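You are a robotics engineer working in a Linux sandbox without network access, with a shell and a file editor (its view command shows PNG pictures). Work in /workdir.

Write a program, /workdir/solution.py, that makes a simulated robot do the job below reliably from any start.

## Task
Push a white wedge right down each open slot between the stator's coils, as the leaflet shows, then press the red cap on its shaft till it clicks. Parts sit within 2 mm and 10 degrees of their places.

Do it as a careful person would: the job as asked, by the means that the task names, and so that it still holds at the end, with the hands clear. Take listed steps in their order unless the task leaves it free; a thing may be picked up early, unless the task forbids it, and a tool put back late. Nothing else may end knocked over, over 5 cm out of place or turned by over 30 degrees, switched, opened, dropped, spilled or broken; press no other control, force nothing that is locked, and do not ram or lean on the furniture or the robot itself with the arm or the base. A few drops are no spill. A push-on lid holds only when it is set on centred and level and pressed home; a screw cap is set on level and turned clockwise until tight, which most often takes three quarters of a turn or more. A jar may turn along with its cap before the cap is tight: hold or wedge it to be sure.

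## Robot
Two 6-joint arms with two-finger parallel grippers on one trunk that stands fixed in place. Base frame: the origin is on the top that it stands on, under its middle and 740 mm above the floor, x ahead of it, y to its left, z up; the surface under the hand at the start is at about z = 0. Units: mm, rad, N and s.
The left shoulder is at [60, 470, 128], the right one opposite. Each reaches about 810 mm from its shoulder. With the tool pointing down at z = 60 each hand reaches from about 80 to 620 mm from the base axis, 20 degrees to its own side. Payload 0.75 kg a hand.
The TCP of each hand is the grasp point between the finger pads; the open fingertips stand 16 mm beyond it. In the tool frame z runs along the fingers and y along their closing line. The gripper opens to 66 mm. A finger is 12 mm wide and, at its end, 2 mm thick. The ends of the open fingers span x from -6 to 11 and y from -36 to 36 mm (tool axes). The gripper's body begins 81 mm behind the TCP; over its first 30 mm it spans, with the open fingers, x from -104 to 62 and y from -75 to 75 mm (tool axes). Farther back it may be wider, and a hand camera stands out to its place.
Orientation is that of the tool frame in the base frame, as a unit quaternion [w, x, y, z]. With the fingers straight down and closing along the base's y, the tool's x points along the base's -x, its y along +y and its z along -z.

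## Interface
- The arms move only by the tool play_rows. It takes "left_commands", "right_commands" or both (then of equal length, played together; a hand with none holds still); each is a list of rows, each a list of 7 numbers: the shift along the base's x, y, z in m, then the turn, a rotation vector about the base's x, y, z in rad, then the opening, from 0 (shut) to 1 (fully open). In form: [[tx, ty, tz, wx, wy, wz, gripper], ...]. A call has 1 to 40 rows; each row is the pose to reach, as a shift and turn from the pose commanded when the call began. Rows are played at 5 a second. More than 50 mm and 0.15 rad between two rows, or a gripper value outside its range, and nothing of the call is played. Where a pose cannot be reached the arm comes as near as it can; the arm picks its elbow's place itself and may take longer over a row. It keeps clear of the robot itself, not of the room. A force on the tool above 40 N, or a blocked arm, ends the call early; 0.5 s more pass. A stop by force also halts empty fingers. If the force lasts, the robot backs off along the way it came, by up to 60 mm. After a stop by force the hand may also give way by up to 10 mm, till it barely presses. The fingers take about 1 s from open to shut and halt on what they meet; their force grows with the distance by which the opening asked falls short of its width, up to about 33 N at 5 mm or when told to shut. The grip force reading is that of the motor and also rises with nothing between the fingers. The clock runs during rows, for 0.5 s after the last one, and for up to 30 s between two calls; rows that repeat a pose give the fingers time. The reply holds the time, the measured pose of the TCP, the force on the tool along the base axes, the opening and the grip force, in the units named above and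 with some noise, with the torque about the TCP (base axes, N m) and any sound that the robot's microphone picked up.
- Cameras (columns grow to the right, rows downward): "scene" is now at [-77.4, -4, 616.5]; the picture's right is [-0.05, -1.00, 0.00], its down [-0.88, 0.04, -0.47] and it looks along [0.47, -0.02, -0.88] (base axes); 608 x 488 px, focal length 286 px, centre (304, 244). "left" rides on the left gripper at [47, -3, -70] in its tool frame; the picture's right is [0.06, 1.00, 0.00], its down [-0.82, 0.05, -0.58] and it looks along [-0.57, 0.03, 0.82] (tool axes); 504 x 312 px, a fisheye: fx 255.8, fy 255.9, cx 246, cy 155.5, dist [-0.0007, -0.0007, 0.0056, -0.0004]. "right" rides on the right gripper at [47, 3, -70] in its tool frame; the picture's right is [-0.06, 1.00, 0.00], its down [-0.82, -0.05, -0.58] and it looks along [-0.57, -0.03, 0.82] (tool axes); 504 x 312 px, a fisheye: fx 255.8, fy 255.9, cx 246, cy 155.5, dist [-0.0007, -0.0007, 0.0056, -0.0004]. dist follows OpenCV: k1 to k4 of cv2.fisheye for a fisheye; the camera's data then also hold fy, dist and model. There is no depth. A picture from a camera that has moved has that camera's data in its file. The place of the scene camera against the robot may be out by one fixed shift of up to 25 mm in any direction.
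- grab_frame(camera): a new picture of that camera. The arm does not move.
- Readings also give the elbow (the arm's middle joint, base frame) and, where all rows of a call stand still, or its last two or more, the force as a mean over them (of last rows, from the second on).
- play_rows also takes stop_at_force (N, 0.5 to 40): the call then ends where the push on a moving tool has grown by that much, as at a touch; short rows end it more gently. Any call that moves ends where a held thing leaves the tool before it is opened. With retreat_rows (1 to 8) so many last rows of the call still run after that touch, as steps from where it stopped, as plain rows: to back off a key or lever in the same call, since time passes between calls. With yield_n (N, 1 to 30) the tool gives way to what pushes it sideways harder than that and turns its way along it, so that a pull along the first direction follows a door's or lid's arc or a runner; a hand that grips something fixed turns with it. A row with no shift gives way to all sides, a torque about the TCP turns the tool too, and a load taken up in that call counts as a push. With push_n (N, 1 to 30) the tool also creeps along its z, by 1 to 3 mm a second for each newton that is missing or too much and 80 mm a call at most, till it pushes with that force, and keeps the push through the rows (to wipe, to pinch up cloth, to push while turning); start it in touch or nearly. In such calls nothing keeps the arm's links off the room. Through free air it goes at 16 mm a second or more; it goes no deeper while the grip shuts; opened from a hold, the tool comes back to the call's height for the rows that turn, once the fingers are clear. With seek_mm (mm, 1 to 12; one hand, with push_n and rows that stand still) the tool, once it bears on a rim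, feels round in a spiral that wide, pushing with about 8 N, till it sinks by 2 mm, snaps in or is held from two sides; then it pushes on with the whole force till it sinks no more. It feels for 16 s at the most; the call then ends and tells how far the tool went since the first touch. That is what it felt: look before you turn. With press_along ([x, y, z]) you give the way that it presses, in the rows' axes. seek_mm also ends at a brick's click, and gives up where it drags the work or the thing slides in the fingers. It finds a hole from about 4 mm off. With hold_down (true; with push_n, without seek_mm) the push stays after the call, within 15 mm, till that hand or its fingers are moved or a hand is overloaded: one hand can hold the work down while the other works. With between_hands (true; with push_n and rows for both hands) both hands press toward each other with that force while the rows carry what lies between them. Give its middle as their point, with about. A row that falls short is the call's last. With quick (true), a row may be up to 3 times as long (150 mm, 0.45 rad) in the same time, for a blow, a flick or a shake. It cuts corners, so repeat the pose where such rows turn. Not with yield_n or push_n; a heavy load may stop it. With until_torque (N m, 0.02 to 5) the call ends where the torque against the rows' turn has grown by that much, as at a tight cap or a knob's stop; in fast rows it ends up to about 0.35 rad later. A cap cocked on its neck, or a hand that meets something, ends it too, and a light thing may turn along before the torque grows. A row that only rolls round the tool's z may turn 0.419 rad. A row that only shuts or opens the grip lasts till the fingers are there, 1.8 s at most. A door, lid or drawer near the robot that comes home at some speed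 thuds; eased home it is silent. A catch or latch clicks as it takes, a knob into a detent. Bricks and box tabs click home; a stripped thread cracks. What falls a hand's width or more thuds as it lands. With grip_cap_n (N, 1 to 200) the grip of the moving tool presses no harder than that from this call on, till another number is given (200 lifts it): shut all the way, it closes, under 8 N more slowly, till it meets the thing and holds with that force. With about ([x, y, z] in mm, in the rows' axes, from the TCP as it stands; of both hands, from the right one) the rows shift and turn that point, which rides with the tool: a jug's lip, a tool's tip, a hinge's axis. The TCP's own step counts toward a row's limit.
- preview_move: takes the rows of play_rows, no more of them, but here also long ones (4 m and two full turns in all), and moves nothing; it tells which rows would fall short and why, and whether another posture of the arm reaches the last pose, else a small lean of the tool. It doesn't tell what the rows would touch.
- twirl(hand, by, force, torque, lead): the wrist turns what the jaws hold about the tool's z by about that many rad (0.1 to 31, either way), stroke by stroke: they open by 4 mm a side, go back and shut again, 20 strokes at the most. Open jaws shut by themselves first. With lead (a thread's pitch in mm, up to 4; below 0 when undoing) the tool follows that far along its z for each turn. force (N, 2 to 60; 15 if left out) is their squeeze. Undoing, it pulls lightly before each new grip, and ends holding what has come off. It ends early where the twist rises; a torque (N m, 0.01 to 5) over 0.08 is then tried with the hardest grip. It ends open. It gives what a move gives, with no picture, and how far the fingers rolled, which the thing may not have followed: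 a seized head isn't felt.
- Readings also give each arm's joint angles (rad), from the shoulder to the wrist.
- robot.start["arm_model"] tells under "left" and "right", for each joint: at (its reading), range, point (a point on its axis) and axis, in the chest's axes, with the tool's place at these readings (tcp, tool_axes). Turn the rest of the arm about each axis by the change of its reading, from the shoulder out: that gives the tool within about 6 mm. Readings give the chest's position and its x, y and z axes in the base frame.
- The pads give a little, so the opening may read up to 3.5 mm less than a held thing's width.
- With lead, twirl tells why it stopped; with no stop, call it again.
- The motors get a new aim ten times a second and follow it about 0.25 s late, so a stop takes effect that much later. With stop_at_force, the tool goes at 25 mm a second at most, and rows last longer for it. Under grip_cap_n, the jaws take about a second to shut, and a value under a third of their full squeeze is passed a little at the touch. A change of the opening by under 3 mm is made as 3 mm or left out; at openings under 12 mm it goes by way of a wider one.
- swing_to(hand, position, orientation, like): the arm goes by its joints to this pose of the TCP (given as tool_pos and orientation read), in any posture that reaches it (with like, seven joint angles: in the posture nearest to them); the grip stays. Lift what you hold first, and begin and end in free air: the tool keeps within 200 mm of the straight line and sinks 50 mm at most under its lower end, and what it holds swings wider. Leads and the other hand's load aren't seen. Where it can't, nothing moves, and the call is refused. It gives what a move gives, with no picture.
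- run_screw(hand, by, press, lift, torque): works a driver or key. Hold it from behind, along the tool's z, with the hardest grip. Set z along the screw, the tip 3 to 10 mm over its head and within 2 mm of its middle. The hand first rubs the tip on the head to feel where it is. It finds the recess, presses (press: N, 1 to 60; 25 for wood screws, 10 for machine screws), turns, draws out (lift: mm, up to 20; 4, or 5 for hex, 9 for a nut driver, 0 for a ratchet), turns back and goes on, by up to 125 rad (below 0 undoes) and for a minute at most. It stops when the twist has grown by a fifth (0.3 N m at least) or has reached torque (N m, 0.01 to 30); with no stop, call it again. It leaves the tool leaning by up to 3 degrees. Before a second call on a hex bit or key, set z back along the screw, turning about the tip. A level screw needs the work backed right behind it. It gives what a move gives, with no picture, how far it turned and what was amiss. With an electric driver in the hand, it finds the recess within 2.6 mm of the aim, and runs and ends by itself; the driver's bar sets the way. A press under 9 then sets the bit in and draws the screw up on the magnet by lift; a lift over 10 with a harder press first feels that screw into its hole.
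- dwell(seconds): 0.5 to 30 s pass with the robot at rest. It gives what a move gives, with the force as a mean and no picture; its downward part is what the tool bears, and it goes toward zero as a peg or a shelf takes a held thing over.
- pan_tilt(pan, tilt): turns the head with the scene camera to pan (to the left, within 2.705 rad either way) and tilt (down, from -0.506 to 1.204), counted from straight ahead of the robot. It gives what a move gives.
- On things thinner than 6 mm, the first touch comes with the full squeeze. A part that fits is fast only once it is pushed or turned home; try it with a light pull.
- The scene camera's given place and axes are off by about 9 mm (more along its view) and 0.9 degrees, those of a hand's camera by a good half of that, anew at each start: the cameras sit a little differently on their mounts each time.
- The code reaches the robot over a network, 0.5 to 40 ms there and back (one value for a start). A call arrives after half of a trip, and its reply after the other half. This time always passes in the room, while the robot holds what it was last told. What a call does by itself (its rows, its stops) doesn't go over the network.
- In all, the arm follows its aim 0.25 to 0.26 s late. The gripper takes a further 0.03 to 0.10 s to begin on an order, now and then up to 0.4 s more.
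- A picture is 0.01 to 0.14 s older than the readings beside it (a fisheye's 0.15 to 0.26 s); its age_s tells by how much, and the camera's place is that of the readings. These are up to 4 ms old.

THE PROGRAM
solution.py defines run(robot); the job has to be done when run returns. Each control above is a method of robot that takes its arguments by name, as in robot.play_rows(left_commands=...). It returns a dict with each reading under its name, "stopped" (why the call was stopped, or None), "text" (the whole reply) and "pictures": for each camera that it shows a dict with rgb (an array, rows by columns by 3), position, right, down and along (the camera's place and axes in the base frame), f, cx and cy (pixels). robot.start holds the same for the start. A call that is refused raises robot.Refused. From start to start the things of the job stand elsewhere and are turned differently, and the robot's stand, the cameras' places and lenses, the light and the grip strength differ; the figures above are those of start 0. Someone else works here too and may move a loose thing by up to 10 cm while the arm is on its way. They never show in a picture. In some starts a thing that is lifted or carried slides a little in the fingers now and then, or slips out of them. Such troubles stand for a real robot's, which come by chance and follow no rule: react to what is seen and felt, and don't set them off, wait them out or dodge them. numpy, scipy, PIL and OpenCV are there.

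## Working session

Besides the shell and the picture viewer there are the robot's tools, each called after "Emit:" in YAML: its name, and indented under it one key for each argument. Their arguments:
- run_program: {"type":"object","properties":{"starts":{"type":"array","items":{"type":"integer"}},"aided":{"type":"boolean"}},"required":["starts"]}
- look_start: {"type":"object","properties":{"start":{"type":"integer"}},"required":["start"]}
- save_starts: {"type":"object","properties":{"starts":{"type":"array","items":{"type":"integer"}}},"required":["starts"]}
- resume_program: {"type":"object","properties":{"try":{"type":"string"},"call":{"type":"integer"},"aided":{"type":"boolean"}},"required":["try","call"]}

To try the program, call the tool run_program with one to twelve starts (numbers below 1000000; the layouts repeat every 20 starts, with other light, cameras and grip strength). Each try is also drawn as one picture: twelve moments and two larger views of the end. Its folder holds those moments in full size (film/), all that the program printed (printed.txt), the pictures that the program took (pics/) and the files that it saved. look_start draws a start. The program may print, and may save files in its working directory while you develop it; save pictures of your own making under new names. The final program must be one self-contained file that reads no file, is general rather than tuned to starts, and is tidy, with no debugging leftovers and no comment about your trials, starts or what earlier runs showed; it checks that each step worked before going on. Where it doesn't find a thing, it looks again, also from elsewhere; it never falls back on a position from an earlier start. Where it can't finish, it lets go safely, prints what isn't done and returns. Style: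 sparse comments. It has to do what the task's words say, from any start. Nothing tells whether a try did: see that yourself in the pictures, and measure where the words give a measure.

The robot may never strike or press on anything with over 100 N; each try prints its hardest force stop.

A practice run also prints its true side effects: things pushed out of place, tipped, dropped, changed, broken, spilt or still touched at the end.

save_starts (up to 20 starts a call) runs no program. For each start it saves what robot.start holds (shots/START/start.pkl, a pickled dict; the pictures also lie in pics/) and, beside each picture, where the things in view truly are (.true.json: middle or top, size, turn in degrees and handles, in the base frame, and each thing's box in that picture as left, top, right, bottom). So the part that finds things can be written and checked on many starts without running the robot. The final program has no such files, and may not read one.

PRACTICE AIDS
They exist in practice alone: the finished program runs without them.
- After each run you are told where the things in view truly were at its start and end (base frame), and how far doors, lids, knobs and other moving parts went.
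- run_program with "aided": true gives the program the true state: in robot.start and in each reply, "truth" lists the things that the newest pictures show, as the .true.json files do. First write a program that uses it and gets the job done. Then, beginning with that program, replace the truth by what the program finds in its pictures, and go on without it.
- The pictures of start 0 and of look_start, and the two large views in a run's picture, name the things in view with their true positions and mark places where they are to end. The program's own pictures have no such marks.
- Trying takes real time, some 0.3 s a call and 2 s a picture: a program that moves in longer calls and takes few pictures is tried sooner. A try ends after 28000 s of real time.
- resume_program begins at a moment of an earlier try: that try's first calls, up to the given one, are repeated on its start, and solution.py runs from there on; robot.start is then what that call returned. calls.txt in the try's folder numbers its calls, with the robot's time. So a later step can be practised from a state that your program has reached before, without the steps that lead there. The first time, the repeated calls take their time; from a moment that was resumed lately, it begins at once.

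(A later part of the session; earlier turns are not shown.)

Emit:
run_program:
  starts: [0]
  aided: true

```text
start 0: the program ran to its end; ended at 39 s after 35 calls; force stops 0; side effects: none; picture: runs/003_start0/film.png
truly, at the start (base frame, mm): hard slot wedge middle [166.0, 273.0, 22.0], turned -113.0 degrees; hard slot wedge middle [203.0, 257.0, 22.0], turned -113.0 degrees; hard slot wedge middle [240.0, 241.0, 22.0], turned -113.0 degrees; hard slot wedge middle [276.0, 226.0, 22.0], turned -113.0 degrees; hard slot wedge middle [313.0, 210.0, 22.0], turned -113.0 degrees; hard slot wedge middle [350.0, 194.0, 22.0], turned -113.0 degrees; hard slot wedge middle [113.0, -254.0, 22.0], turned -81.0 degrees; hard slot wedge middle [152.0, -248.0, 22.0], turned -81.0 degrees; hard slot wedge middle [192.0, -242.0, 22.0], turned -81.0 degrees; hard slot wedge middle [231.0, -236.0, 22.0], turned -81.0 degrees; hard slot wedge middle [271.0, -230.0, 22.0], turned -81.0 degrees; shaft cap middle [161.0, -77.0, 12.0], turned -105.0 degrees; half-wedged stator middle [260.0, 0.0, 74.0], turned -90.0 degrees; wedge holder middle [212.0, -239.0, 8.0], turned -81.0 degrees; wedge holder middle [258.0, 234.0, 8.0], turned -113.0 degrees; wedging leaflet middle [567.0, 37.0, 133.0], turned -100.0 degrees
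truly, at the end (base frame, mm): hard slot wedge middle [203.0, 257.0, 22.0], turned -113.0 degrees; hard slot wedge middle [240.0, 241.0, 22.0], turned -113.0 degrees; hard slot wedge middle [276.0, 226.0, 22.0], turned -113.0 degrees; hard slot wedge middle [313.0, 210.0, 22.0], turned -113.0 degrees; hard slot wedge middle [350.0, 194.0, 22.0], turned -113.0 degrees; hard slot wedge middle [113.0, -254.0, 22.0], turned -81.0 degrees; hard slot wedge middle [152.0, -248.0, 22.0], turned -81.0 degrees; hard slot wedge middle [192.0, -242.0, 22.0], turned -81.0 degrees; shaft cap middle [161.0, -77.0, 12.0], turned -105.0 degrees; wedging leaflet middle [567.0, 37.0, 133.0], turned -100.0 degrees; half-wedged stator middle [260.0, 0.0, 74.0], turned -90.0 degrees; wedge holder middle [212.0, -239.0, 8.0], turned -81.0 degrees; wedge holder middle [258.0, 234.0, 8.0], turned -113.0 degrees
force: [7.82, 8.57, 8.78]
right_wrist_torque: [-0.29, 0.22, -0.04]
right_finger_gap: 66.0
right_finger_force: 0.2
right_joint angles: [0.756, -0.243, 0.0, 1.583, 0.007, 1.813, 0.756]
right_elbow: [49.9, -480.0, 434.0]
left joints allow a turn about the tool's z of: [3.491, -2.443]
chest position: [-0.1, 0.2, 128.0]
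chest axes: [[1.0, 0.0, 0.0], [0.0, 1.0, 0.0], [0.0, 0.0, 1.0]]
head pan, tilt: [-0.049, 1.075]
leaf dict_keys(['stopped', 'text', 'taken', 'truth', 'pictures'])
CMD left [478.8  68.  161.1] []
time_s: 37.3
left_tool_pos: [481.6, 121.5, 169.3]
left_orientation: [0.275, 0.086, 0.957, -0.029]
left_contact_force: [-9.5, 12.5, -4.6]
left_mean force: [-10.54, 11.61, -3.52]
left_wrist_torque: [-0.24, -0.11, -0.1]
left_finger_gap: 65.7
left_finger_force: 0.0
left_joint angles: [0.801, 0.356, 0.0, 1.381, -0.375, 0.963, 0.768]
left_elbow: [171.9, 355.0, 387.9]
right_tool_pos: [259.4, -280.0, 302.7]
right_orientation: [-0.006, -0.001, 1.0, -0.001]
right_contact_force: [8.3, 8.9, 8.4]
right_mean force: [7.56, 8.48, 9.06]
right_wrist_torque: [-0.28, 0.16, -0.04]
right_finger_gap: 66.0
right_finger_force: 0.0
right_joint angles: [0.756, -0.243, 0.0, 1.583, 0.007, 1.813, 0.756]
right_elbow: [49.9, -480.0, 434.0]
left joints allow a turn about the tool's z of: [3.84, -2.269]
chest position: [-0.1, 0.2, 128.0]
chest axes: [[1.0, 0.0, 0.0], [0.0, 1.0, 0.0], [0.0, 0.0, 1.0]]
head pan, tilt: [-0.049, 1.075]
leaf dict_keys(['stopped', 'text', 'taken', 'truth', 'pictures'])
CMD left [463.5 -22.  161.1] []
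time_s: 39.0
left_tool_pos: [467.2, 29.3, 168.3]
left_orientation: [0.275, 0.086, 0.957, -0.028]
left_contact_force: [-11.5, 18.9, -5.6]
left_mean force: [-11.27, 16.56, -4.98]
left_wrist_torque: [-0.23, -0.11, -0.12]
left_finger_gap: 65.7
left_finger_force: 0.1
left_joint angles: [0.946, 0.599, 0.0, 0.988, -0.408, 1.159, 0.855]
left_elbow: [188.2, 293.1, 342.1]
right_tool_pos: [259.4, -280.0, 302.7]
right_orientation: [-0.006, -0.001, 1.0, -0.001]
right_contact_force: [8.5, 7.7, 8.5]
right_mean force: [7.76, 8.58, 8.96]
right_wrist_torque: [-0.24, 0.17, -0.07]
right_finger_gap: 66.0
right_finger_force: 0.0
right_joint angles: [0.756, -0.243, 0.0, 1.583, 0.007, 1.813, 0.756]
right_elbow: [49.9, -480.0, 434.0]
left joints allow a turn about the tool's z of: [3.84, -2.094]
chest position: [-0.1, 0.2, 128.0]
chest axes: [[1.0, 0.0, 0.0], [0.0, 1.0, 0.0], [0.0, 0.0, 1.0]]
head pan, tilt: [-0.049, 1.075]
leaf dict_keys(['stopped', 'text', 'taken', 'truth', 'pictures'])
```

```bash
cd /workdir/runs/003_start0; ls -R . | head -80; cat calls.txt | cut -c1-200; grep -v -E "^right|^chest|^head|elbow" printed.txt | head -230
```

```text
.:
calls.txt
film
film.png
log.pkl
pics
printed.txt
solution.py

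./film:
00_0s.png
01_5s.png
02_5s.png
03_12s.png
04_17s.png
05_23s.png
06_23s.png
07_30s.png
08_35s.png
09_39s.png
10_39s.png
11_39s.png

./pics:
000_left.json
000_left.png
000_right.json
000_right.png
000_scene.json
000_scene.png
003_left.json
003_left.png
006_left.json
006_left.png
008_left.json
008_left.png
010_left.json
010_left.png
012_left.json
012_left.png
015_left.json
015_left.png
020_left.json
020_left.png
022_left.json
022_left.png
025_left.json
025_left.png
029_left.json
029_left.png
031_left.json
031_left.png
033_left.json
033_left.png
036_left.json
036_left.png
038_left.json
038_left.png
040_left.json
040_left.png
041_scene.json
041_scene.png
1 2.0 s play_rows
2 3.5 s play_rows
3 3.5 s grab_frame
4 5.1 s play_rows
5 5.1 s grab_frame
6 7.0 s play_rows
7 7.1 s grab_frame
8 8.4 s play_rows
9 8.4 s grab_frame
10 10.0 s play_rows
11 10.0 s grab_frame
12 11.9 s play_rows
13 12.0 s grab_frame
14 13.1 s play_rows
15 15.7 s play_rows
16 17.4 s play_rows
17 17.4 s grab_frame
18 19.2 s play_rows
19 19.2 s grab_frame
20 22.9 s play_rows
21 22.9 s grab_frame
22 27.3 s play_rows
23 30.0 s play_rows
24 30.1 s grab_frame
25 31.8 s play_rows
26 31.8 s grab_frame
27 33.0 s play_rows
28 33.1 s grab_frame
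29 35.5 s play_rows
30 35.5 s grab_frame
31 37.3 s play_rows
32 37.3 s grab_frame
33 39.0 s play_rows
34 39.0 s grab_frame
35 39.1 s grab_frame
CMD right [ 258 -280  300] []
time_s: 2.0
left_tool_pos: [269.8, 108.1, 303.6]
left_orientation: [-0.004, 0.0, 1.0, 0.006]
left_contact_force: [-1.1, 2.2, -2.9]
left_mean force: [-1.27, 0.78, -1.44]
left_wrist_torque: [-0.15, -0.14, 0.03]
left_finger_gap: 66.0
left_finger_force: 0.1
left_joint angles: [1.045, 0.278, 0.0, 0.944, 0.002, 1.936, 1.044]
CMD left [259.3   3.  215.7] []
time_s: 3.5
left_tool_pos: [257.8, 17.5, 228.1]
left_orientation: [-0.257, -0.002, 0.966, -0.006]
left_contact_force: [1.4, -0.9, 4.0]
left_wrist_torque: [0.25, -0.05, -0.14]
left_finger_gap: 66.0
left_finger_force: 0.1
left_joint angles: [0.988, 0.84, 0.0, 0.33, 0.545, 2.192, 1.264]
left hand out of reach, approached as far as the arm can: row 5 (row 5: joint 5 at its end (1 is at the shoulder); short by 15.0 mm and 0.07 rad)
left joints allow a turn about the tool's z of: [4.189, -1.745]
top300 dict_keys(['stopped', 'text', 'taken', 'truth', 'pictures'])
CMD left [259.3   3.  145.7] []
time_s: 5.1
left_tool_pos: [257.2, 16.3, 138.6]
left_orientation: [-0.271, -0.008, 0.963, 0.011]
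left_contact_force: [14.7, -24.2, 3.1]
left_mean force: [14.57, -23.06, 2.88]
left_wrist_torque: [0.17, 0.21, -0.05]
left_finger_gap: 66.0
left_finger_force: 0.1
left_joint angles: [0.988, 0.745, 0.0, 0.822, 0.464, 1.88, 1.079]
left joints allow a turn about the tool's z of: [4.014, -1.92]
top230 dict_keys(['stopped', 'text', 'taken', 'truth', 'pictures'])
CMD left [260   0 175] []
time_s: 7.0
left_tool_pos: [259.4, 12.1, 167.9]
left_orientation: [0.028, 0.002, 1.0, 0.01]
left_contact_force: [9.0, -21.1, 5.0]
left_mean force: [9.34, -21.12, 4.48]
left_wrist_torque: [0.19, 0.15, -0.01]
left_finger_gap: 66.0
left_finger_force: 0.0
left_joint angles: [1.183, 0.513, 0.0, 1.033, -0.059, 1.593, 1.178]
left joints allow a turn about the tool's z of: [4.189, -1.745]
d dict_keys(['stopped', 'text', 'taken', 'truth', 'pictures'])
CMD left [260  50 150] []
time_s: 8.4
left_tool_pos: [255.9, 61.1, 148.2]
left_orientation: [0.029, 0.001, 1.0, 0.008]
left_contact_force: [6.5, -16.2, 2.5]
left_mean force: [6.24, -16.17, 2.37]
left_wrist_torque: [0.21, 0.19, 0.05]
left_finger_gap: 66.0
left_finger_force: 0.0
left_joint angles: [1.15, 0.333, 0.0, 1.386, -0.058, 1.412, 1.154]
left joints allow a turn about the tool's z of: [4.189, -1.92]
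d dict_keys(['stopped', 'text', 'taken', 'truth', 'pictures'])
CMD left [210   0 150] []
time_s: 10.0
left_tool_pos: [210.6, 17.0, 157.4]
left_orientation: [0.035, 0.002, 0.999, -0.004]
left_contact_force: [-4.4, 16.9, -5.0]
left_mean force: [-4.4, 15.93, -5.0]
left_wrist_torque: [-0.35, -0.06, -0.02]
left_finger_gap: 66.0
left_finger_force: 0.0
left_joint angles: [1.276, 0.403, 0.0, 1.246, -0.065, 1.464, 1.278]
left joints allow a turn about the tool's z of: [4.189, -1.745]
d dict_keys(['stopped', 'text', 'taken', 'truth', 'pictures'])
CMD left [210   0 150] []
time_s: 11.9
left_tool_pos: [210.6, 17.5, 156.9]
left_orientation: [0.036, 0.003, 0.999, -0.002]
left_contact_force: [-2.5, 13.0, -3.1]
left_mean force: [-3.19, 13.74, -3.71]
left_wrist_torque: [-0.02, 0.08, -0.01]
left_finger_gap: 0.0
left_finger_force: 26.0
left_joint angles: [1.278, 0.405, 0.0, 1.246, -0.066, 1.466, 1.278]
left joints allow a turn about the tool's z of: [4.189, -1.745]
shut dict_keys(['stopped', 'text', 'taken', 'truth', 'pictures'])
CMD left [210   0 180] []
time_s: 13.1
left_tool_pos: [209.3, 16.3, 186.7]
left_orientation: [0.036, 0.001, 0.999, -0.001]
left_contact_force: [-4.2, 15.8, -7.0]
left_mean force: [-3.78, 14.72, -5.99]
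left_wrist_torque: [-0.28, 0.02, 0.02]
left_finger_gap: 19.9
left_finger_force: 0.1
left_joint angles: [1.281, 0.405, 0.0, 1.147, -0.068, 1.567, 1.278]
left joints allow a turn about the tool's z of: [4.189, -1.745]
CMD left [276 226 180] []
time_s: 15.7
left_tool_pos: [275.1, 239.6, 189.0]
left_orientation: [0.03, 0.001, 1.0, 0.001]
left_contact_force: [6.7, -10.8, 4.6]
left_mean force: [7.22, -9.36, 3.52]
left_wrist_torque: [0.25, 0.1, 0.03]
left_finger_gap: 19.9
left_finger_force: 0.0
left_joint angles: [0.85, -0.161, 0.0, 1.881, -0.047, 1.382, 0.855]
left joints allow a turn about the tool's z of: [3.84, -2.094]
CMD left [276 226  70] []
time_s: 17.4
left_tool_pos: [275.3, 239.9, 87.9]
left_orientation: [0.038, 0.003, 0.999, -0.01]
left_contact_force: [0.3, -1.0, 5.8]
left_mean force: [0.29, -1.59, 5.3]
left_wrist_torque: [0.17, 0.26, 0.01]
left_finger_gap: 19.9
left_finger_force: 0.2
left_joint angles: [0.846, -0.068, 0.0, 2.142, -0.051, 1.005, 0.866]
left joints allow a turn about the tool's z of: [3.84, -2.094]
w dict_keys(['stopped', 'text', 'taken', 'truth', 'pictures'])
CMD left [276 226  70] []
time_s: 19.2
left_tool_pos: [274.9, 240.0, 85.2]
left_orientation: [0.034, 0.196, 0.98, -0.013]
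left_contact_force: [3.5, -2.8, 4.1]
left_mean force: [2.64, -2.93, 4.28]
left_wrist_torque: [0.11, 0.15, 0.06]
left_finger_gap: 19.9
left_finger_force: 0.1
left_joint angles: [0.831, -0.066, 0.0, 2.149, -0.021, 0.991, 0.447]
left joints allow a turn about the tool's z of: [3.491, -2.618]
w dict_keys(['stopped', 'text', 'taken', 'truth', 'pictures'])
CMD left [276 226  70] []
time_s: 22.9
left_tool_pos: [271.9, 243.1, 82.5]
left_orientation: [0.006, 0.832, 0.553, -0.037]
left_contact_force: [-8.8, 7.1, -2.1]
left_mean force: [-8.72, 6.77, -2.09]
left_wrist_torque: [-0.13, -0.28, -0.02]
left_finger_gap: 19.9
left_finger_force: 0.1
left_joint angles: [0.771, -0.031, 0.0, 2.119, 0.086, 1.061, -1.239]
left joints allow a turn about the tool's z of: [1.745, -4.189]
w dict_keys(['stopped', 'text', 'taken', 'truth', 'pictures'])
CMD left [276 226 200] []
time_s: 27.3
left_tool_pos: [274.6, 241.5, 205.7]
left_orientation: [0.025, 0.002, 1.0, 0.003]
left_contact_force: [-0.1, 1.6, -7.4]
left_mean force: [-0.21, 2.06, -6.99]
left_wrist_torque: [-0.27, -0.1, -0.06]
left_finger_gap: 65.7
left_finger_force: 0.0
left_joint angles: [0.843, -0.166, 0.0, 1.833, -0.04, 1.447, 0.843]
left joints allow a turn about the tool's z of: [3.84, -2.094]
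CMD left [511.8 168.  241.1] []
time_s: 30.0
left_tool_pos: [508.1, 183.5, 249.5]
left_orientation: [0.271, 0.085, 0.958, -0.029]
left_contact_force: [-13.6, 10.2, -5.6]
left_mean force: [-11.84, 8.52, -5.87]
left_wrist_torque: [0.08, 0.28, 0.11]
left_finger_gap: 65.7
left_finger_force: 0.0
left_joint angles: [0.656, 0.267, 0.0, 1.244, -0.26, 1.14, 0.529]
left joints allow a turn about the tool's z of: [3.491, -2.443]
leaf dict_keys(['stopped', 'text', 'taken', 'truth', 'pictures'])
CMD left [494.8  68.  241.1] []
time_s: 31.8
left_tool_pos: [494.9, 84.7, 248.5]
left_orientation: [0.273, 0.086, 0.958, -0.028]
left_contact_force: [-13.6, 16.3, -10.0]
left_mean force: [-13.35, 15.66, -8.98]
left_wrist_torque: [-0.18, -0.1, -0.12]
left_finger_gap: 65.7
left_finger_force: 0.0
left_joint angles: [0.834, 0.511, 0.0, 0.866, -0.333, 1.316, 0.665]
left joints allow a turn about the tool's z of: [3.665, -2.269]
leaf dict_keys(['stopped', 'text', 'taken', 'truth', 'pictures'])
CMD left [479.5 -22.  241.1] []
time_s: 33.0
left_tool_pos: [485.4, 27.5, 249.9]
left_orientation: [0.274, 0.084, 0.958, -0.028]
left_contact_force: [-4.7, 7.3, -1.7]
left_wrist_torque: [-0.22, -0.07, -0.1]
left_finger_gap: 65.7
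left_finger_force: 0.0
left_joint angles: [0.92, 0.852, 0.0, 0.237, -0.361, 1.614, 0.649]
left hand out of reach, approached as far as the arm can: row 3 (row 3: the arm is stretched; short by 12.0 mm and 0.0 rad)
left joints allow a turn about the tool's z of: [3.665, -2.443]
leaf dict_keys(['stopped', 'text', 'taken', 'truth', 'pictures'])
CMD left [495.8 168.  161.1] []
time_s: 35.5
left_tool_pos: [501.1, 218.1, 157.1]
left_orientation: [0.264, 0.086, 0.961, -0.024]
left_contact_force: [13.0, -9.9, 0.7]
left_mean force: [12.64, -9.89, 0.94]
left_wrist_torque: [0.24, 0.2, 0.08]
left_finger_gap: 65.7
left_finger_force: 0.1
left_joint angles: [0.602, 0.222, 0.0, 1.616, -0.288, 0.831, 0.567]
left joints allow a turn about the tool's z of: [3.491, -2.443]
leaf dict_keys(['stopped', 'text', 'taken', 'truth', 'pictures'])
CMD left [478.8  68.  161.1] []
time_s: 37.3
left_tool_pos: [481.6, 121.5, 169.3]
left_orientation: [0.275, 0.086, 0.957, -0.029]
left_contact_force: [-9.5, 12.5, -4.6]
left_mean force: [-10.54, 11.61, -3.52]
left_wrist_torque: [-0.24, -0.11, -0.1]
left_finger_gap: 65.7
left_finger_force: 0.0
left_joint angles: [0.801, 0.356, 0.0, 1.381, -0.375, 0.963, 0.768]
left joints allow a turn about the tool's z of: [3.84, -2.269]
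leaf dict_keys(['stopped', 'text', 'taken', 'truth', 'pictures'])
CMD left [463.5 -22.  161.1] []
time_s: 39.0
left_tool_pos: [467.2, 29.3, 168.3]
left_orientation: [0.275, 0.086, 0.957, -0.028]
left_contact_force: [-11.5, 18.9, -5.6]
left_mean force: [-11.27, 16.56, -4.98]
left_wrist_torque: [-0.23, -0.11, -0.12]
left_finger_gap: 65.7
left_finger_force: 0.1
left_joint angles: [0.946, 0.599, 0.0, 0.988, -0.408, 1.159, 0.855]
left joints allow a turn about the tool's z of: [3.84, -2.094]
leaf dict_keys(['stopped', 'text', 'taken', 'truth', 'pictures'])
```

View /workdir/runs/003_start0/film.png

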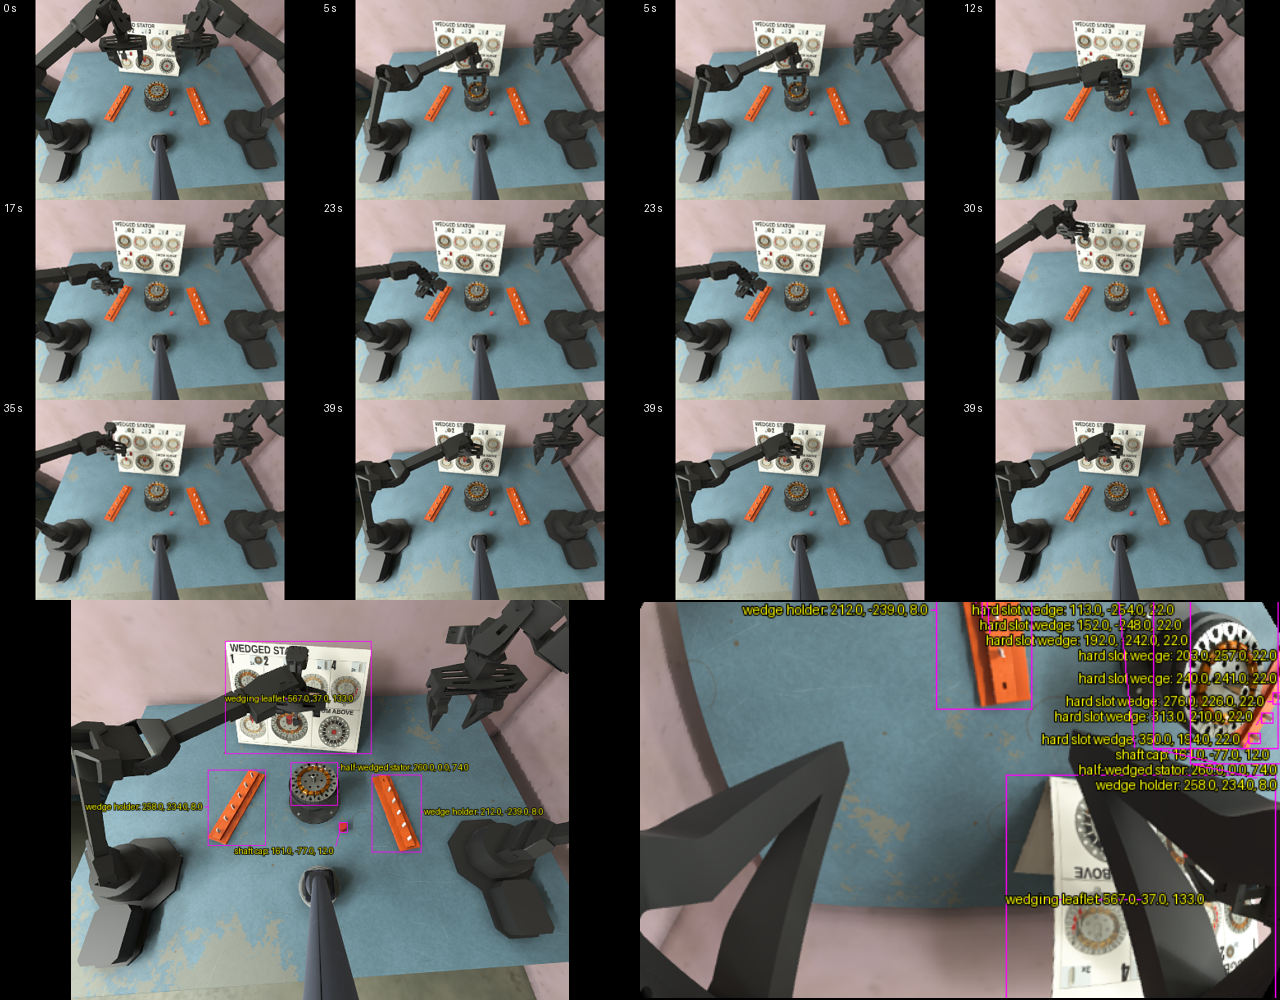

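```bash
cd /workdir && cat > mont.py <<'E'
import sys
from PIL import Image, ImageDraw
def mont(files,out,cols=2,scale=2,crop=None,rot=0):
    ims=[]
    for f in files:
        m=Image.open(f).convert('RGB') if isinstance(f,str) else Image.fromarray(f)
        if crop: m=m.crop(crop)
        if rot: m=m.rotate(rot)
        m=m.resize((int(m.width*scale),int(m.height*scale)),Image.BICUBIC)
        if isinstance(f,str): ImageDraw.Draw(m).text((3,3),f.split('/')[-1],fill=(255,255,0))
        ims.append(m)
    w=max(m.width for m in ims);h=max(m.height for m in ims)
    W=Image.new('RGB',(w*cols,h*((len(ims)+cols-1)//cols)))
    for i,m in enumerate(ims): W.paste(m,(w*(i%cols),h*(i//cols)))
    W.save(out)
E
python3 -c "
from mont import *
d='runs/003_start0/pics/'
mont([d+'%03d_left.png'%i for i in (3,6,8,10,12,15)],'pics/a.png')
mont([d+'%03d_left.png'%i for i in (20,22,25)],'pics/b.png')
mont([d+'%03d_left.png'%i for i in (29,31,33,36,38,40)],'pics/c.png',rot=180)
"
```

```text
(no output)
```

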